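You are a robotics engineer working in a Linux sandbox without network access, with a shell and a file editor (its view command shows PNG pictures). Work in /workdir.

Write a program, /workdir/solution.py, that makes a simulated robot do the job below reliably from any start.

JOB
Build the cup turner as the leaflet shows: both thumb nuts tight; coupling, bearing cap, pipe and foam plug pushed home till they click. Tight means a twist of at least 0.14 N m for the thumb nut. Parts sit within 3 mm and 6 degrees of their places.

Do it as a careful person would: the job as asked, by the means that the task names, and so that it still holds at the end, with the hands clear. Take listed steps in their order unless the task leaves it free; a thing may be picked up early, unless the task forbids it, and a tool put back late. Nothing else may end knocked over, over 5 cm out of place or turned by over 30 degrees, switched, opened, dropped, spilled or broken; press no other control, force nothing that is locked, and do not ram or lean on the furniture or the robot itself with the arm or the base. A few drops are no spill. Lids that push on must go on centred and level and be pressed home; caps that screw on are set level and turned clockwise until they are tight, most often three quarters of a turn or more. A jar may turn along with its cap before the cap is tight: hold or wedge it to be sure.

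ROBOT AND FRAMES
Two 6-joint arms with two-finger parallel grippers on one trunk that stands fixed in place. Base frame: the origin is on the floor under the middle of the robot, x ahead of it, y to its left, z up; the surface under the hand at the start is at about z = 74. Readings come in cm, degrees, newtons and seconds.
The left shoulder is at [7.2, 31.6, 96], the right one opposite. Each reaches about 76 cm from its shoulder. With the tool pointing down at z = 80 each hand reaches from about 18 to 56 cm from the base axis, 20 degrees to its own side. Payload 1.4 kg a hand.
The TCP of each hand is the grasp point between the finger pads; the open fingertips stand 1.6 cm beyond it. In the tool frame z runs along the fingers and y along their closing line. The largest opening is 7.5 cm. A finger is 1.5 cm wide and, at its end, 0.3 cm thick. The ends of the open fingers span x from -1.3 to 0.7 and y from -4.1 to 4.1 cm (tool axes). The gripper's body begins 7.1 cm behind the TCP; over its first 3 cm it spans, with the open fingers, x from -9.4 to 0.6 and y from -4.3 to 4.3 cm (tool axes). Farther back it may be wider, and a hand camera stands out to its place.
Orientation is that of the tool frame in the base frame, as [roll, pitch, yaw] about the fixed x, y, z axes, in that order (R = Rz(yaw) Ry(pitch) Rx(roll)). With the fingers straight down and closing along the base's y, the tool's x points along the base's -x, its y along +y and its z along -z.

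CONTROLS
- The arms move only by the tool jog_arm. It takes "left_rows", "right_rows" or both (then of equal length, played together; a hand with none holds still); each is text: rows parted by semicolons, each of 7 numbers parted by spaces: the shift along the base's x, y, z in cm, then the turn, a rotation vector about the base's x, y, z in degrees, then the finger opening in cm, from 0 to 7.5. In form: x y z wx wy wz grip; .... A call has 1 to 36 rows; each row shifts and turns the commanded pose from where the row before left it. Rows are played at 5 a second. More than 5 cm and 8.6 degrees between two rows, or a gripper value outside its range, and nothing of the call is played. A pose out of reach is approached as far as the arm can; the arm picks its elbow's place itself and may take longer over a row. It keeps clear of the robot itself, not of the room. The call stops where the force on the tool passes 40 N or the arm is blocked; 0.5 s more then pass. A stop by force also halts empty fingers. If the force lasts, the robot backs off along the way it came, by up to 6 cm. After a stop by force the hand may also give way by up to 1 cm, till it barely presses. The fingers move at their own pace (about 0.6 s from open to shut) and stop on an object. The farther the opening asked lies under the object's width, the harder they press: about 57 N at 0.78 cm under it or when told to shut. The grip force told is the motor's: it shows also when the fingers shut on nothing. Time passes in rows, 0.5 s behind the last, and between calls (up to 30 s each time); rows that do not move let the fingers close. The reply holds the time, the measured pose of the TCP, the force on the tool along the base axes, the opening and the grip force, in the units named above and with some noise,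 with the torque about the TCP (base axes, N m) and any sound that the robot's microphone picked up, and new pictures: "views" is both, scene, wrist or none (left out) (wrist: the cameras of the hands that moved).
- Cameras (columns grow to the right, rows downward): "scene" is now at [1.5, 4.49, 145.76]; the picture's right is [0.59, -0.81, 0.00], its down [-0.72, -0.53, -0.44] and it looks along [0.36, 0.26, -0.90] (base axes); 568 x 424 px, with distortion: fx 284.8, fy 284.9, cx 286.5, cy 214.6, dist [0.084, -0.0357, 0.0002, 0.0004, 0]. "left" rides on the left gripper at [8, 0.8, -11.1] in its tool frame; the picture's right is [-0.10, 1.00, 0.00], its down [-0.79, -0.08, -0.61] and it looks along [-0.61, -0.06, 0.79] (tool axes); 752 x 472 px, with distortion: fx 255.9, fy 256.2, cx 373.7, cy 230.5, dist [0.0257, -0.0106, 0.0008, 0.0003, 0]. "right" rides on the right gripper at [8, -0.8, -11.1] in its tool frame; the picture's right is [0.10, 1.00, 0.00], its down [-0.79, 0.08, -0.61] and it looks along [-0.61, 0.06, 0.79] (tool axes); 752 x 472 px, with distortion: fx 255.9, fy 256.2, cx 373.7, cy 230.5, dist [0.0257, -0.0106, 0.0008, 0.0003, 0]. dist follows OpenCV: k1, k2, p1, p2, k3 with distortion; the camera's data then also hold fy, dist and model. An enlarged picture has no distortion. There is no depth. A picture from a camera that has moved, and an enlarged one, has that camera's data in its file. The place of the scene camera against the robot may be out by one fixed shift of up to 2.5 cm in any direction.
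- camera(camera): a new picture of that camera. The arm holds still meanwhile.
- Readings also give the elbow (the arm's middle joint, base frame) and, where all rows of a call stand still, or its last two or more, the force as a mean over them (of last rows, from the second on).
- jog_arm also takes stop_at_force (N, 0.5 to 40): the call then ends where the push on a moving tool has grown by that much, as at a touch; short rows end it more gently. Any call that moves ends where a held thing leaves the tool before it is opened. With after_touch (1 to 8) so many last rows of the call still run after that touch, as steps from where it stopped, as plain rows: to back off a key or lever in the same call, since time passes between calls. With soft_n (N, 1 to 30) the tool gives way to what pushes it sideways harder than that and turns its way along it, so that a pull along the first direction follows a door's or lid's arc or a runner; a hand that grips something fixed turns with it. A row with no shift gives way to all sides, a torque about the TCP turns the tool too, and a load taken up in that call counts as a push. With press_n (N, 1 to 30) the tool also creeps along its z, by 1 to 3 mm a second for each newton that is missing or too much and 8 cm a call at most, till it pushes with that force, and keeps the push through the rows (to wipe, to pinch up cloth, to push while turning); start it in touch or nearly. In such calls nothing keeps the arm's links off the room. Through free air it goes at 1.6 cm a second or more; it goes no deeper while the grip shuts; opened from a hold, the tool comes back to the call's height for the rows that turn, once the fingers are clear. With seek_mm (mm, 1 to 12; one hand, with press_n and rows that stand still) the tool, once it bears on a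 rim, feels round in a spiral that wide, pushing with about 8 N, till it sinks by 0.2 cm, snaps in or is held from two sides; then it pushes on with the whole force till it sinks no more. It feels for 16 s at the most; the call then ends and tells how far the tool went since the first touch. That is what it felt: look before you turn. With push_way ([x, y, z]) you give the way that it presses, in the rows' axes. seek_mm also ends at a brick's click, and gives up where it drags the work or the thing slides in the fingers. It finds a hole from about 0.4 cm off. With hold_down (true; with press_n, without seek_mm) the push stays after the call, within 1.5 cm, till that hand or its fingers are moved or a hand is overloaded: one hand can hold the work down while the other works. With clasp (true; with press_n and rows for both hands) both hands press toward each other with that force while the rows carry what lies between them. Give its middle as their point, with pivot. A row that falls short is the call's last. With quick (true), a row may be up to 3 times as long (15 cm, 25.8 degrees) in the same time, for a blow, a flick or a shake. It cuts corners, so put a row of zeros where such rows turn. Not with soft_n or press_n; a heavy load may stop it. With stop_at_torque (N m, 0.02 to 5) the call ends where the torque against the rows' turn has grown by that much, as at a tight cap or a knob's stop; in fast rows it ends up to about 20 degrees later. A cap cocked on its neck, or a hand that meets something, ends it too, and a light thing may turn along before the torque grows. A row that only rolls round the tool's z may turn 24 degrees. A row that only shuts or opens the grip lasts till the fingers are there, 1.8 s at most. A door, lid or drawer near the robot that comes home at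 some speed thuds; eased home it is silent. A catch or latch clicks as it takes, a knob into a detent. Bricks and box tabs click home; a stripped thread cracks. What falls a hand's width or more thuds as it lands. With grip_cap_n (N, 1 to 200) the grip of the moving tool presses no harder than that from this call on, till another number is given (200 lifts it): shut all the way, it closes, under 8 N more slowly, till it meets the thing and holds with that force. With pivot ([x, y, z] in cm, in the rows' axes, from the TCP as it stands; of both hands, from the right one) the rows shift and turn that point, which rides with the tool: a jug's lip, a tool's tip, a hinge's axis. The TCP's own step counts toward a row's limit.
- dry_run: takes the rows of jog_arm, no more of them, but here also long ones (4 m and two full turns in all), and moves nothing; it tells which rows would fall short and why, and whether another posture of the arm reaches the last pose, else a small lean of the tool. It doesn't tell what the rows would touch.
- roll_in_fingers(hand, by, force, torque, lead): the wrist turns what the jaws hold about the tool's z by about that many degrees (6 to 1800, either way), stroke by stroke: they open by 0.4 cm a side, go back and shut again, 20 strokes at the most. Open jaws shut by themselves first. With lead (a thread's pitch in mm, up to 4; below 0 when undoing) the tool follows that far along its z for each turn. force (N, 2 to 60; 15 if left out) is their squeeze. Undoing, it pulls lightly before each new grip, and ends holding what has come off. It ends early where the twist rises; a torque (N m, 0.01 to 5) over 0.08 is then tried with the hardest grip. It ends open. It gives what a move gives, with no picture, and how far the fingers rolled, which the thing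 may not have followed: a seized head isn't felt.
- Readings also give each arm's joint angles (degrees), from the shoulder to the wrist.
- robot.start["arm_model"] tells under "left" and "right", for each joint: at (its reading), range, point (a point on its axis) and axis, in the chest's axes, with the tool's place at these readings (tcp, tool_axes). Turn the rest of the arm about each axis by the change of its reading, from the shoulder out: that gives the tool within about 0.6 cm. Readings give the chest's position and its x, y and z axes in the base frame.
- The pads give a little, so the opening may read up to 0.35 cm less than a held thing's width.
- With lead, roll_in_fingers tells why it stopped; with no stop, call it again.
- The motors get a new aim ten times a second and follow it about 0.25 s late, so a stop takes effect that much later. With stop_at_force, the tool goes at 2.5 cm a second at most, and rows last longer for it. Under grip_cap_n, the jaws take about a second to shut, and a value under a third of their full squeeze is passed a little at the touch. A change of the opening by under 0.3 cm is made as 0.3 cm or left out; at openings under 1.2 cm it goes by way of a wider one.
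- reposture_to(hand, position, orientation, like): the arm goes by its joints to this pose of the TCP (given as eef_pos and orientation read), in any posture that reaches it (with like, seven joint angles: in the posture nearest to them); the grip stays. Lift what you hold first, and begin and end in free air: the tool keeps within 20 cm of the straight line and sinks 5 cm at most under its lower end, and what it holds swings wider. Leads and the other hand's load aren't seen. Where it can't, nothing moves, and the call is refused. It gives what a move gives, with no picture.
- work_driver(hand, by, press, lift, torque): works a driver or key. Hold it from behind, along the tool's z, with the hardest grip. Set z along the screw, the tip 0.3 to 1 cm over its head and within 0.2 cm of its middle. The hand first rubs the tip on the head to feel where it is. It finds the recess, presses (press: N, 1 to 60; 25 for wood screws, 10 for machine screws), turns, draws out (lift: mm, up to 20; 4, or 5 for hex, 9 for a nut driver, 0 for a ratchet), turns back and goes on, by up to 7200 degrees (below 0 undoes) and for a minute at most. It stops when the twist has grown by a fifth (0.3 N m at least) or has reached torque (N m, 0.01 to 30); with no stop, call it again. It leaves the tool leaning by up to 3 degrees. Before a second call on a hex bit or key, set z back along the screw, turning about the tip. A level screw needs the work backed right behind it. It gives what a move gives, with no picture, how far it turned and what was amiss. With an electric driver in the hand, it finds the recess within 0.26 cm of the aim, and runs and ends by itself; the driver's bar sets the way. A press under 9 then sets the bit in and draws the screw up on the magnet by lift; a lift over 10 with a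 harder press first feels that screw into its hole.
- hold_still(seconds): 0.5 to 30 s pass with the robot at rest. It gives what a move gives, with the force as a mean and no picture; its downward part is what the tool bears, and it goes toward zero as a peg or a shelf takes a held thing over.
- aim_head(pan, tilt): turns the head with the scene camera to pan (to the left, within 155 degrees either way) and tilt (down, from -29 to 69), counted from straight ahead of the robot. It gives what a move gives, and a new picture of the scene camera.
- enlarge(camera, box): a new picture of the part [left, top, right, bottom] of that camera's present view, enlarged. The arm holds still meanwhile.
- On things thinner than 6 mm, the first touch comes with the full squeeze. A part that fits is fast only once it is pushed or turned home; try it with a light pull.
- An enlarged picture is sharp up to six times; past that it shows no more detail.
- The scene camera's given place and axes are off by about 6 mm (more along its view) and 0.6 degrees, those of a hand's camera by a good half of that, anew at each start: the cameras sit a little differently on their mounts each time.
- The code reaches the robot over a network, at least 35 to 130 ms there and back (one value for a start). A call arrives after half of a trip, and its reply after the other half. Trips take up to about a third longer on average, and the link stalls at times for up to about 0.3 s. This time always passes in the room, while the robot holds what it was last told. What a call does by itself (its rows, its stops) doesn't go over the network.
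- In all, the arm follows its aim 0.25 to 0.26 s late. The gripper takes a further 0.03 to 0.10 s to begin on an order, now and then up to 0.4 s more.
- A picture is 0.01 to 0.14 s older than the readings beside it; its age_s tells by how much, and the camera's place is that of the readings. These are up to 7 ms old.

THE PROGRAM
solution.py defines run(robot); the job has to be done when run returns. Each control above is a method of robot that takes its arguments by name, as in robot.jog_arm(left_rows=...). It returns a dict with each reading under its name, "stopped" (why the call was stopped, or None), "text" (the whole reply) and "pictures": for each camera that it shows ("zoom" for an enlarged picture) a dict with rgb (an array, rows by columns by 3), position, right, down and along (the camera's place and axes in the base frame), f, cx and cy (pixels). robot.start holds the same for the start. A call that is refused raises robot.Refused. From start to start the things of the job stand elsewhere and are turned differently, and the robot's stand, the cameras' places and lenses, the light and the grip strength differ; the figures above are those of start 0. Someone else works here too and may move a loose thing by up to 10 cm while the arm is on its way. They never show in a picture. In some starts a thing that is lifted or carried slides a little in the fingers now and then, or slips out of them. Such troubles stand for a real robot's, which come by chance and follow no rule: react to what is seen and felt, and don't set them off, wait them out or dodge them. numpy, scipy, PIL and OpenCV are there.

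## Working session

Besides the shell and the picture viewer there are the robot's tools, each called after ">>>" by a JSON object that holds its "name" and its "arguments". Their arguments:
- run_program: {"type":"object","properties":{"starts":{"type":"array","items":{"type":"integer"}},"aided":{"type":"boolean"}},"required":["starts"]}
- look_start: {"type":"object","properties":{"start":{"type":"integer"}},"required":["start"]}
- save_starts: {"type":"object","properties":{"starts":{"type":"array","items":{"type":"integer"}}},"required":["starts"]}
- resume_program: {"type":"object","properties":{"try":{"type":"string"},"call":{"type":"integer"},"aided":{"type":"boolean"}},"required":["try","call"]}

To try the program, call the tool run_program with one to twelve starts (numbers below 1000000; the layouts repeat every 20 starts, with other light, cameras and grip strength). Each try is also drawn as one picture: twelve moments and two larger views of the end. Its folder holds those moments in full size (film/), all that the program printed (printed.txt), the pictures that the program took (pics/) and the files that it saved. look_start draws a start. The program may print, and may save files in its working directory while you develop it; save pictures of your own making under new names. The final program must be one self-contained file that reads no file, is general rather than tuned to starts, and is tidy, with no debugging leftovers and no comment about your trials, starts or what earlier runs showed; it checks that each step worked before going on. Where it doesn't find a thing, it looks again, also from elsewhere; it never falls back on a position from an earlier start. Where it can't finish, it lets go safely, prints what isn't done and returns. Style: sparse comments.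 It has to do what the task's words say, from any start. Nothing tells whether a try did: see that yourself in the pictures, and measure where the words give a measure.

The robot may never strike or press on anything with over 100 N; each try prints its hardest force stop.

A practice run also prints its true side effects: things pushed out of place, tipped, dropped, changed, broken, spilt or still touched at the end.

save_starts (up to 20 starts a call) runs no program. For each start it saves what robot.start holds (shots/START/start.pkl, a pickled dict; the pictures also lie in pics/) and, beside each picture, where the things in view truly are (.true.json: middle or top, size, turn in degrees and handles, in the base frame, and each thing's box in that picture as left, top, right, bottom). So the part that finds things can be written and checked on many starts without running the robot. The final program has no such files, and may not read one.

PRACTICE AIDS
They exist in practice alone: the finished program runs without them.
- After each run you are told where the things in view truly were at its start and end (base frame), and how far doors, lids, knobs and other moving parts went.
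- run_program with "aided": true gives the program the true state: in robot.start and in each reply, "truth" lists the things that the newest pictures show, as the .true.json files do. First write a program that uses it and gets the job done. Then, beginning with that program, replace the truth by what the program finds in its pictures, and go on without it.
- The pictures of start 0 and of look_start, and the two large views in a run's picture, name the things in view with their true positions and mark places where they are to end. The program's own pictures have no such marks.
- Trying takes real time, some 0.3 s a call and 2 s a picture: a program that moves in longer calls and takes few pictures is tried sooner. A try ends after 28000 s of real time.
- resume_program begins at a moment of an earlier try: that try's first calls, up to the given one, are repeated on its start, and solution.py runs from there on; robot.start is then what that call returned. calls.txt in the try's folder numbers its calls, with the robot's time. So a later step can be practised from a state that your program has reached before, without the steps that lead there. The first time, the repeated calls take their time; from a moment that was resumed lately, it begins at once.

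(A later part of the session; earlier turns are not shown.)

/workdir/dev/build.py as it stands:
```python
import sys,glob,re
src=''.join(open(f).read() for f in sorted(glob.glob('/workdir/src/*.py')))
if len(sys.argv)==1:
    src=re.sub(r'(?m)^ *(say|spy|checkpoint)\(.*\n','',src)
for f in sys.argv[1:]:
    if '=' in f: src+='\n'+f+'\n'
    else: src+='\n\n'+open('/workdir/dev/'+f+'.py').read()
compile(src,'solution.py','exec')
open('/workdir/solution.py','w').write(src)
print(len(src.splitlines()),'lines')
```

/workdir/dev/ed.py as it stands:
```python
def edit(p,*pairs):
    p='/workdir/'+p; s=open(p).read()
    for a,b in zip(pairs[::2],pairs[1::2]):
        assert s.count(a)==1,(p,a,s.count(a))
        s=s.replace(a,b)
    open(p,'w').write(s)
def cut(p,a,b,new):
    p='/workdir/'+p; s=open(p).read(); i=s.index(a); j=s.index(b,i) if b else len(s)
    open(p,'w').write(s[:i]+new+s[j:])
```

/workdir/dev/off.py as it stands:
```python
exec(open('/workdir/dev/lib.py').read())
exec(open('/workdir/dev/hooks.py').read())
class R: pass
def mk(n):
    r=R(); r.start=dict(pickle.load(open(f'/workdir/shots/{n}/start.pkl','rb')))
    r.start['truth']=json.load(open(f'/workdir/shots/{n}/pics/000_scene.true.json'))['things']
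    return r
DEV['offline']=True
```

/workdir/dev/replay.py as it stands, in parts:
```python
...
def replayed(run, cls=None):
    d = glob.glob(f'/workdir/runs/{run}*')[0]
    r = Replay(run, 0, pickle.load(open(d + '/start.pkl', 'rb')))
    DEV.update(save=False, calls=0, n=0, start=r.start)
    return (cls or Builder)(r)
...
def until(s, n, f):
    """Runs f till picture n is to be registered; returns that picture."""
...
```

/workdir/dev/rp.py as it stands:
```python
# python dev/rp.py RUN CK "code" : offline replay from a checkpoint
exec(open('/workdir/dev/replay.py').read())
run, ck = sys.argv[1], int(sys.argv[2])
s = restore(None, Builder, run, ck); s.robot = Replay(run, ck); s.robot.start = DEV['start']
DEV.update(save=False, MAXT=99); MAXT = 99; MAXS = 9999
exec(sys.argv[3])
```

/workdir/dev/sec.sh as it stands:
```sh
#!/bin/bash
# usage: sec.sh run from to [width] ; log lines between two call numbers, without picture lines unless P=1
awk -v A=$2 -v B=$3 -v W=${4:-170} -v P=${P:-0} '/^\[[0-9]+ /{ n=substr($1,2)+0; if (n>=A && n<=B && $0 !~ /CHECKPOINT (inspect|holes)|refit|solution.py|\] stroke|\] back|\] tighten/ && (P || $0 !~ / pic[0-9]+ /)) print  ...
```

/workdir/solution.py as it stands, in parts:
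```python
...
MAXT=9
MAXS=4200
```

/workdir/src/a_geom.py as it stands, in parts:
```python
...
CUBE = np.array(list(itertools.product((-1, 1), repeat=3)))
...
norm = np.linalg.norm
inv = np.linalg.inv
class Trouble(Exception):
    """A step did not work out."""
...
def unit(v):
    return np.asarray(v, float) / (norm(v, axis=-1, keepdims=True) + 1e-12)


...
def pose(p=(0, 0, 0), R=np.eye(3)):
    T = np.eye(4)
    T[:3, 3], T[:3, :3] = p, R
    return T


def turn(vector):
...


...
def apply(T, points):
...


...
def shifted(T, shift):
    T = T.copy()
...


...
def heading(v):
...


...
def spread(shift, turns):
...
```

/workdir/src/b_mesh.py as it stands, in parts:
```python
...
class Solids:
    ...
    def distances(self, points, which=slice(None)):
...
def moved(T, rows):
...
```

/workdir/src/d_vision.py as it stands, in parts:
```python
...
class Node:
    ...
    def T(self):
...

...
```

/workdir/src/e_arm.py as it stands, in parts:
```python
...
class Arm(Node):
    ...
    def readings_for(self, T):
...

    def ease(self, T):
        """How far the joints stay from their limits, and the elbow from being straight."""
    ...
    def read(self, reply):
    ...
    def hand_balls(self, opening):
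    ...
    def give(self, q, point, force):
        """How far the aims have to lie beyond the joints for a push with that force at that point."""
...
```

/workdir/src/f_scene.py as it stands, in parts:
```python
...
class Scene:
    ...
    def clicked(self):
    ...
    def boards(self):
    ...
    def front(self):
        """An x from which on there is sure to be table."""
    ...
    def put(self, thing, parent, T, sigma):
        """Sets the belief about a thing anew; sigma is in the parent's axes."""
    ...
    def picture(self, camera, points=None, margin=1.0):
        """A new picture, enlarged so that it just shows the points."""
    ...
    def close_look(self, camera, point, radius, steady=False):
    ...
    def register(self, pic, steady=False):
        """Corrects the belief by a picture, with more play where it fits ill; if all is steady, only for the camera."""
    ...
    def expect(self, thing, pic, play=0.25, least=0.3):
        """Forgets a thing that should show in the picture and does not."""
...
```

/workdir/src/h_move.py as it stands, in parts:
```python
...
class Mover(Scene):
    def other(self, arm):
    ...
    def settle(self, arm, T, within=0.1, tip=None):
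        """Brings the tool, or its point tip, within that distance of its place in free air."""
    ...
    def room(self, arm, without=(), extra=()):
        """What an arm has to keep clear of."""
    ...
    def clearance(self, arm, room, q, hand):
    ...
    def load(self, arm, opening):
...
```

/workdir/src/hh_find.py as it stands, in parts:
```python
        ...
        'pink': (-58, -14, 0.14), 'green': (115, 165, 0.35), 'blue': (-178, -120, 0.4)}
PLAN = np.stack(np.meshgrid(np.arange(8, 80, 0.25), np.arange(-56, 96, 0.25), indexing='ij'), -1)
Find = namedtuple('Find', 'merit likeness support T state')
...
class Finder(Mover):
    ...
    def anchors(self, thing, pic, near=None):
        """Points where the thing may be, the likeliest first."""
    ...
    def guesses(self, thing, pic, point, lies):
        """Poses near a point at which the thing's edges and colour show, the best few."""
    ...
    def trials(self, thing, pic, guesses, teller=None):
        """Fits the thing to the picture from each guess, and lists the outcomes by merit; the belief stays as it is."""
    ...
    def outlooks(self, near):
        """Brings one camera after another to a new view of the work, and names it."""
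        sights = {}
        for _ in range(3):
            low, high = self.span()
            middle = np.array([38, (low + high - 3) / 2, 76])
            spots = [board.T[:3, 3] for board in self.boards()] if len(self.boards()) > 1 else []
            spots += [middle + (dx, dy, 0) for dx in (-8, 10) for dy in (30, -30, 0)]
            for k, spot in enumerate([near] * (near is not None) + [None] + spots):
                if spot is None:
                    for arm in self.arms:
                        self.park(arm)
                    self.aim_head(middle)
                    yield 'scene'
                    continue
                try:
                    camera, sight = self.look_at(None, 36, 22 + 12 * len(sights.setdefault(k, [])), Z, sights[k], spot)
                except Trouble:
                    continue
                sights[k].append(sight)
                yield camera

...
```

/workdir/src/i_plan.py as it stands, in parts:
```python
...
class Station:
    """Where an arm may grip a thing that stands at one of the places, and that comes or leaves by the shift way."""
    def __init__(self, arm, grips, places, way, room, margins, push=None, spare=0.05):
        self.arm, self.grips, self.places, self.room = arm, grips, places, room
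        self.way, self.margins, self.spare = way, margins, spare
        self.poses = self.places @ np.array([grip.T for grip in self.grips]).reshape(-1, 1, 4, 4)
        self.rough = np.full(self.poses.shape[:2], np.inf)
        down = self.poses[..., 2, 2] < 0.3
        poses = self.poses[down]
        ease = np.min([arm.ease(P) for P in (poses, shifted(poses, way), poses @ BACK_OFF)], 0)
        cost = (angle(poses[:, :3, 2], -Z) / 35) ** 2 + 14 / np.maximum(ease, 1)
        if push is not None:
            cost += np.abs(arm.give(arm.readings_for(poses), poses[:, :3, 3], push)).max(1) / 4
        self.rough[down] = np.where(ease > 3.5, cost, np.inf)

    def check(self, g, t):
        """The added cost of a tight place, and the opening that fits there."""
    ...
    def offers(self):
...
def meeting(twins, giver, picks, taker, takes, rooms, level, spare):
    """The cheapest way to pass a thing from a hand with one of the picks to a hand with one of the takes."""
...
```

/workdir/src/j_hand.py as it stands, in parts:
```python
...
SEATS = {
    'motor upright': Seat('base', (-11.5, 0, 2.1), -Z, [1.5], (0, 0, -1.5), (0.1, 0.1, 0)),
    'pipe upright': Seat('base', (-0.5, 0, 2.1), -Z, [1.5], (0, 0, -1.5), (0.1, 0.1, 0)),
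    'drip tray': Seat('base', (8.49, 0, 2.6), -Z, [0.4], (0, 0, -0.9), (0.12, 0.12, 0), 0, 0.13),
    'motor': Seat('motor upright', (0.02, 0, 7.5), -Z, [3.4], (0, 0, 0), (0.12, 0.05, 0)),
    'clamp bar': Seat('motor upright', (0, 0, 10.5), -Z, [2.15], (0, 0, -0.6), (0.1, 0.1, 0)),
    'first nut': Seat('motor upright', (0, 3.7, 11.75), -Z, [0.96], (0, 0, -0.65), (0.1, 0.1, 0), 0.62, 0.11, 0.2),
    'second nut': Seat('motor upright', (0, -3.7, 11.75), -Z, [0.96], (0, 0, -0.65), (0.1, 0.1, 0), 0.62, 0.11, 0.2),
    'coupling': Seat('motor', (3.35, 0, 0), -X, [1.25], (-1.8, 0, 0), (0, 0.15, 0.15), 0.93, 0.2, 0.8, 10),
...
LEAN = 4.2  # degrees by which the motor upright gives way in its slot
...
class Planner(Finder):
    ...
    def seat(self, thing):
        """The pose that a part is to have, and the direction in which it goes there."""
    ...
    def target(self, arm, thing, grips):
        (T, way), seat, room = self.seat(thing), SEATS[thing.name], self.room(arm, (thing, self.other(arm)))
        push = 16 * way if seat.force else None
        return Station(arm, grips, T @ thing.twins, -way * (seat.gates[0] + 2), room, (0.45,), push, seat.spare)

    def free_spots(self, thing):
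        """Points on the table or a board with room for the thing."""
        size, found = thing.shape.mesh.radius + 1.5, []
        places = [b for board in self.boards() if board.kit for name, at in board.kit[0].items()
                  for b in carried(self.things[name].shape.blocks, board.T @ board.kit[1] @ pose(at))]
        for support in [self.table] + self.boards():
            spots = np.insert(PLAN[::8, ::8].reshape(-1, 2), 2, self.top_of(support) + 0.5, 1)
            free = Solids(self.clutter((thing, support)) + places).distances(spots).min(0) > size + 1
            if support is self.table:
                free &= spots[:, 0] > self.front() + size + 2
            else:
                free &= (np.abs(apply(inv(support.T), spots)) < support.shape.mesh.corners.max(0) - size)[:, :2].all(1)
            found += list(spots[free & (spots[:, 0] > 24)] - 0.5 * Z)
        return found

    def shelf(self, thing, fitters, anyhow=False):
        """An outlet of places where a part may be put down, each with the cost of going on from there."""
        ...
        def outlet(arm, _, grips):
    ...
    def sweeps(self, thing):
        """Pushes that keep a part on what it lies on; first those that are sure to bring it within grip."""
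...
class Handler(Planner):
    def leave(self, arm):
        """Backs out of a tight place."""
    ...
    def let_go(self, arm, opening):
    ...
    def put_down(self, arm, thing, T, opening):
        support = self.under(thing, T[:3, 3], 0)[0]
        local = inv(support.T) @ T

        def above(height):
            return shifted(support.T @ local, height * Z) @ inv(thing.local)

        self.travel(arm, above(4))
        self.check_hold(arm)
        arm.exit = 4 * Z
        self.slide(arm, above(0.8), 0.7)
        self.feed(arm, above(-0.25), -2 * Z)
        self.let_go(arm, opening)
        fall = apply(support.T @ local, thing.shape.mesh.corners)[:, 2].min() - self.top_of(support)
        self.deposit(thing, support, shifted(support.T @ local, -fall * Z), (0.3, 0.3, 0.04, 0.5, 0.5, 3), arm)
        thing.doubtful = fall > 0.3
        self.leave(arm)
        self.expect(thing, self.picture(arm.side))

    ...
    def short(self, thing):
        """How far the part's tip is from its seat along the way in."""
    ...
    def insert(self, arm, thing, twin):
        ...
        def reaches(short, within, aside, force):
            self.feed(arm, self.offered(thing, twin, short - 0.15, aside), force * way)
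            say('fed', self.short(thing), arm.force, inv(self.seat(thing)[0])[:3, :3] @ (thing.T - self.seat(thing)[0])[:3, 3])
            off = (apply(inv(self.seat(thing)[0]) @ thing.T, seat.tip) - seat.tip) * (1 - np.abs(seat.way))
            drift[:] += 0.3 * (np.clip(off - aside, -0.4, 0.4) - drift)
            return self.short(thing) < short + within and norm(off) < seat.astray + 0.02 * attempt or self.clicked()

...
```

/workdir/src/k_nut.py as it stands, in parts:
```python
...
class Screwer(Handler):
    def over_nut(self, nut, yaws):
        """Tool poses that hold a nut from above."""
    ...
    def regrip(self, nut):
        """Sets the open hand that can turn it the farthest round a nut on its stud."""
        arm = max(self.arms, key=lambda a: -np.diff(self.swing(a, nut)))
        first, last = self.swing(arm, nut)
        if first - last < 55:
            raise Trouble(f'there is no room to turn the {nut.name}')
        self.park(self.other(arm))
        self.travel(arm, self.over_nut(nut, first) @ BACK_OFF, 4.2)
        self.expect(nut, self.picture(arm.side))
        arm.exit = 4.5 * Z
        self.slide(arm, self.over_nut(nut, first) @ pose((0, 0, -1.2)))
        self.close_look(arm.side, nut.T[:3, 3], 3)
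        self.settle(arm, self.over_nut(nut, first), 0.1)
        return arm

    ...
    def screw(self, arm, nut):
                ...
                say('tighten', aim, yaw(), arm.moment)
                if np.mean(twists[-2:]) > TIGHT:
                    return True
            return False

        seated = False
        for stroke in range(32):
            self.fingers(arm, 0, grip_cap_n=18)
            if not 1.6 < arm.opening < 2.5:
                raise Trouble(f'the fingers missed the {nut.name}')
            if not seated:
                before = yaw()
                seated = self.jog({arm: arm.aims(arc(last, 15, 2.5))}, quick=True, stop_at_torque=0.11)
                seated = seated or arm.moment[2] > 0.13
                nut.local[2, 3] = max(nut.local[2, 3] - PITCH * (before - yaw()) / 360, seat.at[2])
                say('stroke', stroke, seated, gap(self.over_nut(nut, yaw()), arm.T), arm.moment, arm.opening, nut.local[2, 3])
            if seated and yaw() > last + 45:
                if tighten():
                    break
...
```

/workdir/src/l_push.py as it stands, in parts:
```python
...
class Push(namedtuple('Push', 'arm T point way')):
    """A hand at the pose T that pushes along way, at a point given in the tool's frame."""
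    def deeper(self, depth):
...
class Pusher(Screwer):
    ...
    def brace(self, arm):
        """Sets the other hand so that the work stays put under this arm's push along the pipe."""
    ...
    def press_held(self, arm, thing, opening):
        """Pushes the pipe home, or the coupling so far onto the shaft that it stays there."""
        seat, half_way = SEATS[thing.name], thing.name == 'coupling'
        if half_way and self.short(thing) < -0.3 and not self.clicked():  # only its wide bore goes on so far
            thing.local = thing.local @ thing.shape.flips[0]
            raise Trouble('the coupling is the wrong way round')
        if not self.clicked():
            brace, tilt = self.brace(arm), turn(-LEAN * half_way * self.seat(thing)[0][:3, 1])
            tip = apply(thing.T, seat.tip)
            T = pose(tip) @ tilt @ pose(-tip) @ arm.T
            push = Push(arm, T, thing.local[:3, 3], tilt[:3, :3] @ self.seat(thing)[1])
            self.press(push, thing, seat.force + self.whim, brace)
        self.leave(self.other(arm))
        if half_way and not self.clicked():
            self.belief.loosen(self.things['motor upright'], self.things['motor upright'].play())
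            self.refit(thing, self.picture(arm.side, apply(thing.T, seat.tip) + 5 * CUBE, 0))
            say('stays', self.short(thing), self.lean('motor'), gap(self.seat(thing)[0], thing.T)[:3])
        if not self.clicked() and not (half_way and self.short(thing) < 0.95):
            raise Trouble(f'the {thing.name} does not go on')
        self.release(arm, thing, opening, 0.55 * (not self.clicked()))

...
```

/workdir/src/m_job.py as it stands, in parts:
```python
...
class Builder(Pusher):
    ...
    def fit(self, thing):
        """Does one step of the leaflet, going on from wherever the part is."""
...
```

```bash
cd /workdir && export OMP_NUM_THREADS=1 OPENBLAS_NUM_THREADS=1; python - <<'E'
import pickle,numpy as np,glob,re
for d in sorted(glob.glob('runs/069_start*')+glob.glob('runs/070_start*')):
    try: L=pickle.load(open(d+'/log.pkl','rb'))
    except Exception as e: continue
    t=open(d+'/log.txt').read()
    ck={m.group(2):int(m.group(1)) for m in re.finditer(r'\[(\d+) \d+s\] CHECKPOINT (.*)',t)}
    out=[]
    for a,b in (('coupling','bush'),('bearing cap','pipe'),('pipe','foam plug'),('foam plug','built')):
        if a in ck and b in ck:
            ps=[int(m.group(1)) for m in re.finditer(r'\[(\d+) \d+s\] press ',t) if ck[a]<int(m.group(1))<ck[b]]
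            if ps: out.append('%s %3.0f %3.0f'%(a[:4],min(L[i-1][2]['left_joint angles'][3] for i in ps),min(L[i-1][2]['right_joint angles'][3] for i in ps)))
    print(d[5:],' | '.join(out), 'OOR' , t.count('out of reach, appr'))
E
for r in 070_start126 070_start139; do echo == $r; awk '/CHECKPOINT bearing cap/{p=1} /CHECKPOINT pipe$/{p=0} p' runs/$r/log.txt | grep "ways\|TROUBLE\|pressed\|gripped\|cap stands\|nudge\|inspect bear" | cut -c1-150 | head -44; done
```

```text
069_start112 coup 118  65 | bear 103 111 | pipe 123  58 | foam 110 115 OOR 0
069_start113 coup  91  57 | bear  84 112 | pipe 111  67 | foam  89 105 OOR 0
069_start114 coup 121  56 OOR 0
069_start115 coup  96  58 | bear  90 111 | pipe 119  59 | foam  96 114 OOR 0
069_start116 coup 105  44 | bear  92 111 | pipe 105  50 | foam 107 131 OOR 0
069_start117 coup 123  62 | bear 124 112 | pipe 116  46 | foam 123 108 OOR 0
069_start118 coup 103  66 | bear 107 112 | pipe  94  57 | foam  96 108 OOR 0
069_start119 coup 109  70 OOR 0
069_start120 coup 126  54 | bear 126 112 | pipe 111  56 | foam 109 113 OOR 0
069_start121 coup 107  36 | bear  90 112 | pipe 125  62 | foam 127 134 OOR 0
069_start122 coup 128  37 | bear  90 112 | pipe 123  87 | foam 118 136 OOR 0
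069_start123 coup 112  84 | bear 104 112 | pipe 103  70 | foam 125 123 OOR 0
070_start124 coup 120  55 | bear 120 112 | pipe 122  62 | foam 121 109 OOR 0
070_start125 coup 129  95 | bear 117 113 | pipe 120  68 | foam 129 132 OOR 0
070_start126 coup 112  69 | bear 125 112 | pipe 113  60 | foam 119 118 OOR 0
070_start127 coup 112  16 | bear 115 112 | pipe 119  61 | foam 126 126 OOR 0
070_start128 coup 126  20 | bear  93 111 | pipe 102  70 | foam 108 124 OOR 0
070_start129 coup 137  83 | bear 127 112 | pipe 111  64 | foam 112 116 OOR 0
070_start130  OOR 0
070_start131  OOR 1
070_start132 coup 116  64 | bear 104 112 | pipe 122  61 | foam 109 115 OOR 0
070_start133 coup  95  59 | bear  86 112 | pipe  95  56 | foam  96 110 OOR 0
070_start134  OOR 0
070_start139 coup 110  70 | bear 105 112 | pipe 109  64 | foam 115 112 OOR 0
== 070_start126
[539 1286s]     inspect bearing cap [ 0.34  0.59 -0.73] ((67.82 1.26 table 1 1) (16.65 0.78 table 91 1))
[539 1286s] ways bearing cap target (32 0) ((5.28 left False))
[548 1303s] gripped bearing cap 1.20 1.04 [-0.04 -0.05 -0.04 -0.02 -0.15 -0.27]
[550 1307s] ways bearing cap target (1 0) ()
[550 1307s] ways bearing cap outlet (1 0) ((7.39 left False))
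[558 1326s] ways bearing cap target (80 0) ((4.38 left False))
[565 1337s] gripped bearing cap 1.20 1.04 [-0.07 -0.06 -0.02  0.08  0.28 -0.18]
[567 1341s] ways bearing cap target (1 0) ()
[567 1341s] ways bearing cap outlet (1 0) ((7.37 left False))
[575 1355s] ways bearing cap target (80 0) ((4.37 left False))
[585 1374s] gripped bearing cap 1.20 1.06 [-0.07 -0.12 -0.03 -0.07  0.02  0.03]
[587 1378s] ways bearing cap target (1 0) ()
[587 1378s] ways bearing cap outlet (1 0) ((7.38 left False))
[595 1392s] ways bearing cap target (80 0) ((4.37 left False))
[604 1409s] gripped bearing cap 1.20 1.06 [ 0.12  0.03 -0.05  0.05 -0.18  0.13]
[606 1412s] ways bearing cap target (1 0) ()
[606 1412s] ways bearing cap outlet (1 0) ((7.40 left False))
[614 1427s] ways bearing cap target (80 0) ((4.36 left False))
[622 1441s] gripped bearing cap 1.20 1.06 [ 0.03 -0.04 -0.02 -0.02  0.07  0.1 ]
[624 1444s] ways bearing cap target (1 0) ()
[624 1444s] ways bearing cap outlet (1 0) ((7.37 left False))
[632 1458s] TROUBLE no grip is found for the bearing cap
[634 1461s] ways bearing cap target (80 0) ((6.78 left False))
[644 1482s] gripped bearing cap 1.20 1.06 [ 0.14  0.07  0.11  0.07 -0.13 -0.14]
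[646 1485s] ways bearing cap target (1 0) ((1.85 left False))
[687 1577s] pressed 24 0.66 None False
[691 1582s] cap stands -0.01
[691 1582s] TROUBLE the bearing cap does not click
[693 1585s] ways bearing cap target (6 0) ()
[693 1585s] ways bearing cap outlet (6 0) ((25.12 left True))
[701 1607s] gripped bearing cap 1.20 1.04 [ 0.09  0.12  0.02 -0.04 -0.23  0.16]
[704 1612s] ways bearing cap target (1 0) ()
[704 1612s] ways bearing cap outlet (1 0) ((37.72 left True))
[720 1652s] gripped bearing cap 1.20 1.06 [ 0.06  0.07 -0.05  0.12  0.19 -0.3 ]
[723 1664s] ways bearing cap target (0 1) ()
[723 1664s] ways bearing cap outlet (0 1) ((27.10 right False))
[731 1686s] ways bearing cap target (0 16) ()
[731 1686s] ways bearing cap outlet (0 16) ((12.42 right False))
[739 1700s] gripped bearing cap 1.20 1.06 [ 0.09 -0.   -0.08 -0.25 -0.43  0.03]
[741 1704s] ways bearing cap target (0 1) ()
[741 1704s] ways bearing cap outlet (0 1) ((9.30 right False))
[749 1720s] ways bearing cap target (26 2) ((6.79 left False))
[758 1748s] gripped bearing cap 1.20 1.04 [ 0.02  0.   -0.11 -0.04 -0.15 -0.01]
[760 1752s] ways bearing cap target (1 0) ((1.99 left False))
== 070_start139
[464 1031s]     inspect bearing cap [ 0.12  0.67 -0.73] ((68.91 1.27 B1 90 0) (45.57 1.11 B1 10 10) (34.47 0.91 B1 44 44))
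[464 1031s] ways bearing cap target (44 0) ()
[464 1031s] ways bearing cap outlet (44 0) ((39.07 left True))
[472 1057s] gripped bearing cap 1.40 1.32 [ 0.06  0.01  0.04  0.22 -0.15 -0.09]
[474 1060s] ways bearing cap target (1 0) ()
[474 1060s] ways bearing cap outlet (1 0) ((34.67 left True))
[493 1115s] gripped bearing cap 1.20 1.08 [ 0.05  0.06 -0.06 -0.27  0.1   0.01]
[496 1125s] ways bearing cap target (0 1) ((17.53 right True))
[510 1156s] gripped bearing cap 1.20 1.05 [ 0.02  0.03 -0.03 -0.01 -0.11 -0.23]
[513 1166s] ways bearing cap target (1 0) ((2.07 left False))
[552 1250s] pressed 24 0.38 None False
[556 1254s] cap stands -0.01
[556 1254s] TROUBLE the bearing cap does not click
[558 1257s] ways bearing cap target (7 0) ()
[558 1257s] ways bearing cap outlet (7 0) ((40.83 left True))
[568 1287s] gripped bearing cap 1.20 1.05 [-0.03  0.04 -0.02 -0.12  0.29  0.03]
[571 1291s] ways bearing cap target (1 0) ()
[571 1291s] ways bearing cap outlet (1 0) ((35.70 left True))
[589 1335s] gripped bearing cap 1.20 1.05 [ 0.01  0.16  0.04  0.09 -0.74 -0.29]
[592 1346s] ways bearing cap target (0 1) ()
[592 1346s] ways bearing cap outlet (0 1) ((26.59 right False))
[600 1366s] ways bearing cap target (0 24) ()
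[600 1366s] ways bearing cap outlet (0 24) ((28.33 right False))
[610 1388s] gripped bearing cap 1.20 1.05 [-0.15 -0.05 -0.02 -0.06 -0.14 -0.15]
[612 1392s] ways bearing cap target (0 1) ()
[612 1392s] ways bearing cap outlet (0 1) ((26.28 right False))
[620 1412s] ways bearing cap target (0 23) ()
[620 1412s] ways bearing cap outlet (0 23) ((28.47 right False))
[629 1432s] gripped bearing cap 1.20 1.05 [-0.01  0.06 -0.06  0.04  0.17 -0.16]
[631 1435s] ways bearing cap target (0 1) ()
[631 1435s] ways bearing cap outlet (0 1) ((26.62 right False))
[639 1452s] ways bearing cap target (0 26) ()
[639 1452s] ways bearing cap outlet (0 26) ((28.10 right False))
[648 1472s] gripped bearing cap 1.20 1.05 [ 0.14 -0.08  0.06  0.21 -0.16 -0.06]
[650 1475s] ways bearing cap target (0 1) ()
[650 1475s] ways bearing cap outlet (0 1) ((26.06 right False))
[658 1492s] ways bearing cap target (0 26) ()
[658 1492s] ways bearing cap outlet (0 26) ((28.17 right False))
[668 1516s] gripped bearing cap 1.20 1.05 [ 0.03 -0.12 -0.1   0.01 -0.32  0.02]
[670 1519s] TROUBLE no grip is found for the bearing cap
[672 1521s] ways bearing cap target (0 1) ()
[672 1521s] ways bearing cap outlet (0 1) ((26.64 right False))
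[680 1537s] ways bearing cap target (0 28) ()
[680 1537s] ways bearing cap outlet (0 28) ((28.49 right False))
```

```bash
cd /workdir && export OMP_NUM_THREADS=1 OPENBLAS_NUM_THREADS=1; dev/sec.sh 070_start139 680 860 | grep "ways\|TROUBLE\|pressed\|cap stands\|nudge\|inspect bear" | cut -c1-120 | head -30; sed -n '/^def meeting/,$p' src/i_plan.py; sed -n '/^def beam/,/^def make/p' src/c_parts.py; grep -n "EITHER_SIDE =" -A2 src/*.py; ls runs/070_start139/ck* runs/070_start126/ck* | tr '\n' ' '
```

```text
[680 1537s] ways bearing cap target (0 28) ()
[680 1537s] ways bearing cap outlet (0 28) ((28.49 right False))
[690 1557s] ways bearing cap target (0 1) ()
[690 1557s] ways bearing cap outlet (0 1) ((26.21 right False))
[694 1567s] TROUBLE the right arm was stopped
[703 1578s] inspect bearing cap [ 0.7 0.25 -0.67] ((82.26 1.28 table 0 0) (68.33 1.20 table 83 6) (30.97 0.95 table 8 8)
[706 1583s] inspect bearing cap [ 0.37 -0.64 -0.67] ((146.56 1.30 table 0 0) (93.39 0.95 table 84 5) (26.20 0.88 table 1
[706 1583s] ways bearing cap target (0 14) ()
[706 1583s] ways bearing cap outlet (0 14) ((28.63 right False))
[718 1614s] ways bearing cap target (0 1) ()
[718 1614s] ways bearing cap outlet (0 1) ((26.51 right False))
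[726 1636s] ways bearing cap target (0 20) ()
[726 1636s] ways bearing cap outlet (0 20) ((28.86 right False))
[736 1656s] ways bearing cap target (0 1) ()
[736 1656s] ways bearing cap outlet (0 1) ((26.46 right False))
[744 1677s] ways bearing cap target (0 22) ()
[744 1677s] ways bearing cap outlet (0 22) ((28.61 right False))
[753 1698s] ways bearing cap target (0 1) ()
[753 1698s] ways bearing cap outlet (0 1) ((26.23 right False))
[761 1717s] ways bearing cap target (0 30) ()
[761 1717s] ways bearing cap outlet (0 30) ((28.16 right False) (25.75 right True))
[771 1740s] ways bearing cap target (0 1) ()
[771 1740s] ways bearing cap outlet (0 1) ((27.79 right False) (18.05 right True))
[789 1783s] ways bearing cap target (1 0) ()
[789 1783s] ways bearing cap outlet (1 0) ((8.52 left False))
[797 1800s] ways bearing cap target (44 0) ((6.41 left False))
[808 1820s] TROUBLE no grip is found for the bearing cap
[810 1821s] ways bearing cap target (1 0) ((2.24 left False))
[845 1895s] pressed 20 0.35 None True
[846 1897s] ways pipe target (16 56) ((8.43 right False))
def meeting(twins, giver, picks, taker, takes, rooms, level, spare):
    """The cheapest way to pass a thing from a hand with one of the picks to a hand with one of the takes."""
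    takes = [grip._replace(T=twin @ grip.T, opening=min(grip.width + 1.3, WIDEST)) for grip in takes for twin in twins]
    best, tried = Meeting(np.inf, None, None, None), 0
    if not picks or not takes:
        return best
    spreads = angle(np.array([grip.T[:3, 2] for grip in picks])[:, None], np.array([grip.T[:3, 2] for grip in takes]))
    costs = np.add.outer([grip.cost for grip in picks], [grip.cost for grip in takes]) + ((spreads - 105) / 60) ** 2
    costs[spreads < 55] = np.inf
    for i, j in zip(*np.unravel_index(np.argsort(costs, axis=None)[:6000], costs.shape)):
        if costs[i, j] + 5 >= best.cost or tried > 40:
            break
        least = hand_gap(giver, picks[i], taker, takes[j])
        if least >= spare and costs[i, j] + 0.6 / least + 4.4 < best.cost:
            tried += 1
            cost, T = venue([(giver, picks[i], rooms[giver]), (taker, takes[j], rooms[taker])], level)
            best = min(best, Meeting(costs[i, j] + 0.6 / least + cost, picks[i], takes[j], T), key=lambda m: m.cost)
    return best
def beam(width, length, height, holes, twins, colour):
    size = [(-v / 2, v / 2) for v in (width, length, height)]
    rings = [(np.array([0, y, s * height / 2]), s * Z, 0.355) for y in (-holes, holes) for s in (1, -1)]
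    holds = grips((0, 0, 0), X, width, (1.1, 1.4)) + grips((0, 0, 0), Z, height, (1.1, 1.4), 1)
    for axis, size_across in ((X, width), (Z, height)):
        holds += grips((0, 0.27 * length, 0), axis, size_across, (1.1, 1.4), 2.5)
    rests = [rest(Z, height / 2), rest(X, width / 2)]
    return Shape(Mesh(box(*size), rings=rings), [block(*size)], rests, holds, twins, colour)


def make_base():
src/c_parts.py:7:EITHER_SIDE = [a @ b for a in about(1, [0, 180]) for b in HALF_TURN]
src/c_parts.py-8-ANY_ROLL = about(0, np.arange(0, 360, 15))
src/c_parts.py-9-Grip = namedtuple('Grip', 'T width cost opening', defaults=[0, None])
runs/070_start126/ck_105.pkl runs/070_start126/ck_138.pkl runs/070_start126/ck_141.pkl runs/070_start126/ck_162.pkl runs/070_start126/ck_190.pkl runs/070_start126/ck_193.pkl runs/070_start126/ck_196.pkl runs/070_start126/ck_237.pkl runs/070_start126/ck_240.pkl runs/070_start126/ck_243.pkl runs/070_start126/ck_353.pkl runs/070_start126/ck_360.pkl runs/070_start126/ck_42.pkl runs/070_start126/ck_446.pkl runs/070_start126/ck_47.pkl runs/070_start126/ck_504.pkl runs/070_start126/ck_536.pkl runs/070_start126/ck_539.pkl runs/070_start126/ck_72.pkl runs/070_start126/ck_797.pkl runs/070_start126/ck_845.pkl runs/070_start126/ck_888.pkl runs/070_start139/ck_103.pkl runs/070_start139/ck_138.pkl runs/070_start139/ck_164.pkl runs/070_start139/ck_167.pkl runs/070_start139/ck_170.pkl runs/070_start139/ck_194.pkl runs/070_start139/ck_197.pkl runs/070_start139/ck_210.pkl runs/070_start139/ck_26.pkl runs/070_start139/ck_289.pkl runs/070_start139/ck_292.pkl runs/070_start139/ck_374.pkl runs/070_start139/ck_42.pkl runs/070_start139/ck_433.pkl runs/070_start139/ck_461.pkl runs/070_start139/ck_464.pkl runs/070_start139/ck_67.pkl runs/070_start139/ck_703.pkl runs/070_start139/ck_706.pkl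 runs/070_start139/ck_846.pkl runs/070_start139/ck_895.pkl runs/070_start139/ck_94.pkl runs/070_start139/ck_942.pkl runs/070_start139/ck_97.pkl 
```

```bash
cd /workdir && export OMP_NUM_THREADS=1 OPENBLAS_NUM_THREADS=1; cat > /tmp/c139.py <<'E'
t=s.things['bearing cap']
print(t.known,t.T[:3,3],t.T[:3,2],len(t.twins), s.base.T[:2,3], [b.T[:2,3] for b in s.boards()], s.front())
t.known=True
print(np.array(s.free_spots(t))[:,:2].round().astype(int).tolist()[::3])
picks={a:s.picks(a,t) for a in s.arms}
print([len(p) for p in picks.values()])
for w in (0,1):
  s.whim=w
  out=s.shelf(t,s.arms)
  for a in s.arms:
    st=out(a,t,t.shape.grips)
    off=st.offers()
    print(a.side,len(off),sorted([(round(g.cost,1),tuple(st.places[p][:2,3].round())) for p,g in off])[:3])
  print(np.unique(st.places[:,:2,3].round(),axis=0).tolist())
  rooms = {arm: s.room(arm, (t, s.other(arm))) for arm in s.arms}
  takes=[g for _,g in out(s.left,t,t.shape.grips).offers()]
  m=meeting(t.twins,s.right,picks[s.right],s.left,takes,rooms,74,0.15); print(m.cost)
E
python dev/rp.py 070_start139 706 "$(cat /tmp/c139.py)" 2>&1 | cut -c1-600
```

```text
False [ 53.98 -21.89  73.92] [-0.01 -0.    1.  ] 2 [39.38 22.8 ] [array([35.89, 52.53]), array([33.18, -6.91])] 21.650375332543323
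[[30, 72], [36, 72], [42, 72], [48, 72], [52, 24], [52, 30], [52, 72], [54, -20], [54, -14], [56, -24], [56, -18], [56, 68], [58, -24], [58, -18], [58, 44], [58, 50], [58, 56], [58, 62], [58, 68], [60, -24], [60, -18], [60, 46], [60, 52], [60, 58], [60, 64], [60, 70], [62, -22], [62, -16], [62, 48], [62, 54], [62, 60], [62, 66], [62, 72], [64, -20], [64, 46], [64, 52], [64, 58], [64, 64], [64, 70], [28, 48], [28, 54], [30, 48], [30, 54], [32, 48]]
[0, 19]
left 43 [(np.float64(7.6), (np.float64(52.0), np.float64(24.0))), (np.float64(7.6), (np.float64(52.0), np.float64(24.0))), (np.float64(7.7), (np.float64(52.0), np.float64(24.0)))]
right 46 [(np.float64(26.4), (np.float64(52.0), np.float64(-24.0))), (np.float64(26.4), (np.float64(52.0), np.float64(-24.0))), (np.float64(26.6), (np.float64(52.0), np.float64(-24.0)))]
[[28.0, 46.0], [30.0, 52.0], [30.0, 58.0], [52.0, -24.0], [52.0, 24.0], [52.0, 30.0], [54.0, -14.0], [56.0, -20.0], [60.0, -24.0], [60.0, -16.0]]
inf
left 44 [(np.float64(7.6), (np.float64(52.0), np.float64(24.0))), (np.float64(7.6), (np.float64(52.0), np.float64(24.0))), (np.float64(7.7), (np.float64(52.0), np.float64(24.0)))]
right 42 [(np.float64(26.5), (np.float64(54.0), np.float64(-22.0))), (np.float64(26.5), (np.float64(54.0), np.float64(-22.0))), (np.float64(26.6), (np.float64(54.0), np.float64(-22.0)))]
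[[30.0, 56.0], [30.0, 72.0], [32.0, 48.0], [52.0, 24.0], [52.0, 30.0], [54.0, -22.0], [54.0, -16.0], [60.0, -24.0], [60.0, -14.0], [64.0, -20.0]]
inf
```

```bash
cd /workdir && export OMP_NUM_THREADS=1 OPENBLAS_NUM_THREADS=1; cat > /tmp/c126.py <<'E'
t=s.things['bearing cap']
w0=Planner.way
def way(self,thing,picks,outlet,arms):
    r=w0(self,thing,picks,outlet,arms)
    if outlet.__name__=='target':
        a=self.left
        g=[r.pick] if r else picks[a]
        st=outlet(a,thing,g)
        print('ROUGH',st.rough, g[0].T[:3,2], g[0].T[:3,3])
        for k in range(len(st.places)):
            P=st.poses[0,k]
            if np.isfinite(st.rough[0,k]): print('  ',k,st.room.clearance(moved(P,a.hand_balls(g[0].width)),1.5), st.room.clearance(moved(P,a.hand_balls(g[0].width+0.9)),1.5), st.check(0,k))
        if not r: raise SystemExit
    return r
Planner.way=way
s.fit(t)
E
python dev/rp.py 070_start126 536 "$(cat /tmp/c126.py)" 2>&1 | grep -v "pic\|route\|refit" | cut -c1-200
```

```text
[539 1286s]     inspect bearing cap [ 0.34  0.59 -0.73] ((67.82 1.26 table 1 1) (16.65 0.78 table 91 1))
[539 1286s] ways bearing cap target (32 0) ((5.28 left False))
ROUGH [[ inf 1.61  inf  inf]] [ 0. -0. -1.] [-0.   0.   1.4]
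   1 0.30931837876779045 0.3189456026209484 (np.float64(1.0741251302908386), 2.1)
[548 1303s] gripped bearing cap 1.20 1.04 [-0.04 -0.05 -0.04 -0.02 -0.15 -0.27]
[549 1305s] lifted [-0.4 -0.1  0. ] [-0.01 -0.12  1.13  0.01  0.01 -0.1 ]
[550 1307s] ways bearing cap target (1 0) ()
ROUGH [[inf 1.6 inf inf]] [ 0. -0. -1.] [-0.    0.07  1.36]
   1 0.2722932766993844 0.2832249353524268 (inf, None)
```

```bash
cd /workdir && export OMP_NUM_THREADS=1 OPENBLAS_NUM_THREADS=1; for r in 070_start127 070_start128 069_start121; do awk '/CHECKPOINT coupling/{p=1} /CHECKPOINT bush/{p=0} p' runs/$r/log.txt | grep "touch\|\] press\|fed" | cut -c1-130 | head -7; done
python - <<'E'
exec(open('/workdir/dev/ed.py').read())
edit('src/j_hand.py',
"(0, 0, -0.65), (0.1, 0.1, 0), 0.62, 0.11, 0.2),\n    'second", "(0, 0, -0.65), (0.1, 0.1, 0), 0.62, -0.02, 0.2),\n    'second",
"(0, 0, -0.65), (0.1, 0.1, 0), 0.62, 0.11, 0.2),\n    'coupling", "(0, 0, -0.65), (0.1, 0.1, 0), 0.62, -0.02, 0.2),\n    'coupling",
"            return self.short(thing) < short + within and norm(off) < seat.astray + 0.02 * attempt or self.clicked()",
"            deep = self.short(thing) < short + within + 0.005 * attempt\n            return deep and norm(off) < seat.astray + 0.02 * attempt or self.clicked()",
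"""        self.let_go(arm, opening)
        T, way = self.seat(thing)
        self.put(thing, self.things[SEATS[thing.name].host], shifted(T, -short * way), spread(0.1, 1.5))
        thing.fitted = True
        self.leave(arm)
""","""        (T, way), falls = self.seat(thing), self.sounds.count('thud')
        self.let_go(arm, opening)
        self.put(thing, self.things[SEATS[thing.name].host], shifted(T, -short * way), spread(0.1, 1.5))
        thing.fitted = True
        self.leave(arm)
        if self.sounds.count('thud') > falls:
            thing.known = thing.fitted = False
            raise Trouble(f'the {thing.name} has fallen')
""",
"""        push = 16 * way if seat.force else None
        return Station(arm, grips, T @ thing.twins, -way * (seat.gates[0] + 2), room, (0.45,), push, seat.spare)""",
"""        push, spare = 16 * way if seat.force else None, seat.spare / (1 + (thing is arm.held))
        return Station(arm, grips, T @ thing.twins, -way * (seat.gates[0] + 2), room, (0.45,), push, spare)""",
"size, found = thing.shape.mesh.radius + 1.5, []", "size, found = thing.shape.mesh.radius + 0.6, []",
"""+ places).distances(spots).min(0) > size + 1
""","""+ places).distances(spots).min(0) > size + 0.8
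""",
"free &= spots[:, 0] > self.front() + size + 2","free &= spots[:, 0] > self.front() + size + 3",
)
edit('src/k_nut.py',
"""        self.close_look(arm.side, nut.T[:3, 3], 3)
        self.settle(arm, self.over_nut(nut, first), 0.1)""",
"""        self.expect(nut, self.picture(arm.side, nut.T[:3, 3] + 3 * CUBE, 0), 0.1, 0.36)
        self.settle(arm, self.over_nut(nut, first), 0.1)""",
"""            if not 1.6 < arm.opening < 2.5:
                raise""","""            if not 1.6 < arm.opening < 2.5:
                nut.known = nut.fitted = False
                raise""")
edit('src/hh_find.py',
"np.arange(8, 80, 0.25)","np.arange(8, 100, 0.25)",
"""            except Trouble:
                thing.known = True
""","""            except Trouble:
                thing.known = self.whim > 2
""")
edit('src/i_plan.py',
"""            cost += np.abs(arm.give(arm.readings_for(poses), poses[:, :3, 3], push)).max(1) / 4
""","""            elbows = np.nan_to_num(arm.readings_for(shifted(poses, 2.5 * unit(push)))[:, 2])
            cost += np.abs(arm.give(arm.readings_for(poses), poses[:, :3, 3], push)).max(1) / 4
            cost += np.maximum(40 - elbows, 0)
""")
edit('src/l_push.py',
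"""            brace, tilt = self.brace(arm), turn(-LEAN * half_way * self.seat(thing)[0][:3, 1])
            tip = apply(thing.T, seat.tip)
            T = pose(tip) @ tilt @ pose(-tip) @ arm.T
            push = Push(arm, T, thing.local[:3, 3], tilt[:3, :3] @ self.seat(thing)[1])
""","""            brace, tip = self.brace(arm), apply(thing.T, seat.tip)
            for share in (half_way, half_way / 2, 0):
                tilt = turn(-LEAN * share * self.seat(thing)[0][:3, 1])
                T = pose(tip) @ tilt @ pose(-tip) @ arm.T
                push = Push(arm, T, thing.local[:3, 3], tilt[:3, :3] @ self.seat(thing)[1])
                if arm.ease(push.deeper(0.8).T) > 1:
                    break
""",
"""        if not self.clicked() and not (half_way and self.short(thing) < 0.95):
""","""        on_shaft = half_way and -0.2 < self.short(thing) < 0.95 and norm((thing.T - self.seat(thing)[0])[:3, 3]) < 1.1
        if not (self.clicked() or on_shaft):
""")
E
grep -n "whim = 0" src/*.py; grep -h "thud" runs/0{66,67,68,69,70}_start*/log.txt | wc -l;  grep -H -B1 "thud" runs/0{69,70}_start*/log.txt | grep -v "^--" | sed 's/runs.//; s/.log.txt//' | cut -c1-110 | head -40
```

```text
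[346 764s] fed 0.13 [-1.8 -8.4 -1.5] [ 0.13 -0.02  0.27]
[346 764s] touch left 6.24 [ 0.46 -0.82 -0.35] [-0.48 -0.56  0.67]
[350 776s] press 0 -0.49 [ 0.04 -0.02 -0.18] [-1.3 -6.6 -1.4] ([-0.1 -0.3 -0.3] [ 0.03  0.15 -0.03  0.23 -0.25  0.18])
[351 778s] press 2 -0.23 [-0.02 -0.02 -0.15] [ 0.1 -2.6 -0.5] ([-0.2  0.6 -0.4] [-0.01  0.02 -0.02  0.2  -0.14 -0.09])
[352 780s] press 4 0.16 [-0.06 -0.02 -0.12] [-1.  -5.6  0.3] ([-0.6  0.2  0.8] [-0.23 -0.18  0.06 -0.18  0.75 -0.61])
[353 781s] press 4 0.20 [-0.1  -0.02 -0.11] [-0.1 -5.7 -0.4] ([-0.9  0.7  0. ] [-0.14 -0.19  0.13 -0.27  0.65 -0.47])
[354 783s] press 6 0.60 [-0.08  0.03  0.23] [ 0.5 -0.6  1. ] ([-0.2  2.4  0.6] [-0.22 -0.27  0.11 -0.34  0.71 -0.46])
[467 1061s] fed 0.22 [ 0.  -0.8  1. ] [0.22 0.05 0.14]
[467 1061s] touch left 4.81 [ 0.42 -0.84 -0.34] [ 0.16 -0.3   0.94]
[472 1080s] press 0 -0.36 [ 0.18 -0.02 -0.06] [2.3 3.3 1. ] ([-0.2  0.8 -0.6] [ 0.1   0.11 -0.03 -0.06  0.18  0.16])
[473 1081s] press 2 -0.20 [ 0.02 -0.    0.  ] [ 1.9 -0.1 -1.2] ([ 0.  -2.2  0.7] [-0.   -0.13 -0.14 -0.05  0.68 -0.07])
[474 1083s] press 4 0.32 [0.16 0.05 0.4 ] [1.8 0.7 1.4] ([ 0.1  0.4 -1.3] [-0.18 -0.37 -0.1   0.05  0.95 -0.63])
[475 1084s] press 4 0.27 [0.03 0.02 0.16] [2.1 1.2 1.3] ([-1.2  0.9  0.4] [-0.18 -0.32 -0.19  0.2   0.61 -0.59])
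[476 1086s] press 6 0.57 [-0.06  0.01  0.04] [-2.3 -8.6 -2.4] ([ 1.2  3.2 -0.7] [-0.18 -0.35 -0.21  0.11  0.8  -0.45])
[439 981s] fed 0.27 [-1.9 -5.7 -0.2] [ 0.27 -0.05  0.23]
[439 981s] touch left 4.22 [ 0.01 -0.86 -0.5 ] [-0.   -0.5   0.86]
[443 995s] press 0 -0.40 [-0.05  0.04  0.27] [-4.7 -5.8 -1.1] ([0.5 0.4 0. ] [ 0.19  0.08 -0.24  0.49 -0.35  0.28])
[444 997s] press 2 -0.13 [-0.03 -0.01 -0.09] [-3.  -4.1 -1.5] ([-0.5 -1.5  0.5] [ 0.13 -0.15 -0.14  0.22 -0.16  0.34])
[445 999s] press 4 0.19 [-0.04 -0.01 -0.04] [ -5.5 -10.3  -3.2] ([0.2 0.4 0.2] [ 0.13 -0.36 -0.06  0.13  0.05  0.1 ])
[446 1000s] press 4 0.22 [-0.06  0.    0.01] [ 2.9 -0.3  0.7] ([ 0.1  0.7 -0.2] [ 0.02 -0.4  -0.3   0.15  0.26  0.15])
[447 1002s] press 6 0.43 [-0.02  0.01  0.07] [ 2.  -4.5  1.2] ([ 0.6  4.6 -0.4] [ 0.01 -0.35 -0.24  0.25  0.43  0.19])
src/j_hand.py:32:        self.whim = 0
4
069_start112-[345 811s]    route left 2.60 1 (2.77 3.00)
069_start112:[346 820s]     jog_arm heard: thud | stopped in row 23 (left hand): the held thing left the tool;
069_start112-[422 1034s]     jog_arm heard: snap
069_start112:[423 1035s] squeezed 24 6.30 [-3.1  0.2 -0.5] thudsnap
070_start130-[253 546s] fed 0.71 [-1.3 -0.8  4.7] [0.16 0.06 0.71]
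070_start130:[256 550s]     jog_arm heard: thud
070_start131-[399 928s] TROUBLE the coupling is not where it was
070_start131:[400 934s]     hold_still heard: thud, thud
```

```bash
cd /workdir && export OMP_NUM_THREADS=1 OPENBLAS_NUM_THREADS=1; python dev/build.py hooks t8 MAXT=9 MAXS=4200 >/dev/null; cat > /tmp/n130.py <<'E'
import time
t=s.things['first nut']; b=s.base
print(b.T[:3,3], heading(b.T[:3,0]), apply(inv(b.T),(41.7,16,76.7)))
for x,y in ((-6,4.5),(-8,3),(-6,0),(-4,-3),(-8.5,0),(-3,1)):
  for rest_ in t.shape.rests[:3:2]:
    s.put(t,b,shifted(pose(R=b.T[:3,:3])@rest_, apply(b.T,(x,y,2.1))),spread(0.1,1))
    t0=time.time()
    p=[len(s.picks(a,t)) for a in s.arms]
    sw=None if any(p) else next(s.sweeps(t),None)
    print(x,y,t.T[2,2].round(),p, sw and (sw[0].side,sw[1][:3,2],sw[2],sw[3]), round(time.time()-t0))
E
python dev/rp.py 070_start130 226 "$(cat /tmp/n130.py)" 2>&1 | cut -c1-200
```

```text
[35.99 11.59 73.89] -88.92238048340207 [-4.3   5.74  2.9 ]
-6 4.5 1.0 [0, 0] ('left', array([-0.32, -0.05, -0.94]), np.float64(1.1230732219488182), array([-2.63,  1.45,  0.  ])) 24
-6 4.5 -0.0 [1, 0] None 1
-8 3 1.0 [0, 0] None 48
-8 3 -0.0 [0, 0] None 18
-6 0 1.0 [0, 0] None 73
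-6 0 -0.0 [0, 0] None 27
-4 -3 1.0 [0, 6] None 1
-4 -3 -0.0 [0, 0] None 18
-8.5 0 1.0 [0, 0] None 50
-8.5 0 -0.0 [0, 0] None 18
-3 1 1.0 [0, 0] None 50
-3 1 -0.0 [0, 0] None 19
```

```bash
cd /workdir && export OMP_NUM_THREADS=1 OPENBLAS_NUM_THREADS=1; cat > /tmp/lf.py <<'E'
exec(open('/workdir/dev/replay.py').read())
import io, contextlib
for run in ['070_start134']+['069_start%d'%k for k in range(112,124)]+['070_start%d'%k for k in (124,125,126,127,128,129,130,131,132,133,139)]:
    try:
        with contextlib.redirect_stdout(io.StringIO()):
            s=replayed(run); MAXT=99; MAXS=9999
            pic=until(s,2,s.survey); s.register(pic)
        t=s.things['leaflet']
        an=s.anchors(t,pic); out=[]
        for p in an[:2]:
            f=s.trials(t,pic,s.guesses(t,pic,p,t.shape.lies))
            out.append((p[:2], [(round(x.likeness,2), x.T[:2,3].round()) for x in f[:1]]))
            if f and f[0].likeness>0.85: break
        print(run,out)
    except BaseException as e: print(run,'ERR',e)
E
python /tmp/lf.py 2>&1 | grep -v "^\[[0-9]" | sed 's/array//g; s/np.float64//g' | cut -c1-150
```

```text
070_start134 [(([62., 28.]), [((1.07), ([61., 38.]))])]
069_start112 [(([58., 18.]), [((1.06), ([58., 24.]))])]
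069_start113 [(([60., 16.]), [((1.19), ([63., 20.]))])]
069_start114 [(([62., 30.]), [((1.05), ([61., 37.]))])]
069_start115 [(([64., 16.]), [((1.15), ([65., 21.]))])]
069_start116 [(([56., 14.]), [((1.17), ([58., 18.]))])]
069_start117 [(([62., 14.]), [((1.12), ([61., 18.]))])]
069_start118 [(([56., 20.]), [((1.05), ([56., 27.]))])]
069_start119 [(([58., 14.]), [((1.0), ([58., 15.]))])]
069_start120 [(([54., 18.]), [((1.17), ([54., 27.]))])]
069_start121 [(([58.,  6.]), [((1.05), ([55.,  8.]))])]
069_start122 [(([68.,  8.]), [((1.16), ([70., 13.]))])]
069_start123 [(([76., 42.]), [((1.06), ([54., 20.]))])]
070_start124 [(([56., 28.]), [((0.98), ([55., 34.]))])]
070_start125 [(([54., 22.]), [((1.02), ([52., 29.]))])]
070_start126 [(([62.,  6.]), [((1.08), ([63., 17.]))])]
070_start127 [(([58., 14.]), [((1.12), ([58., 19.]))])]
070_start128 [(([52., 22.]), [((1.14), ([59., 18.]))])]
070_start129 [(([56., 22.]), [((1.16), ([54., 29.]))])]
070_start130 [(([62., -2.]), [((1.07), ([63.,  0.]))])]
070_start131 [(([54.,  4.]), [((1.15), ([52.,  6.]))])]
070_start132 [(([60., 16.]), [((1.15), ([59., 23.]))])]
070_start133 [(([62., 14.]), [((1.06), ([63., 21.]))])]
070_start139 [(([56.,  8.]), [((1.16), ([58., 14.]))])]
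```

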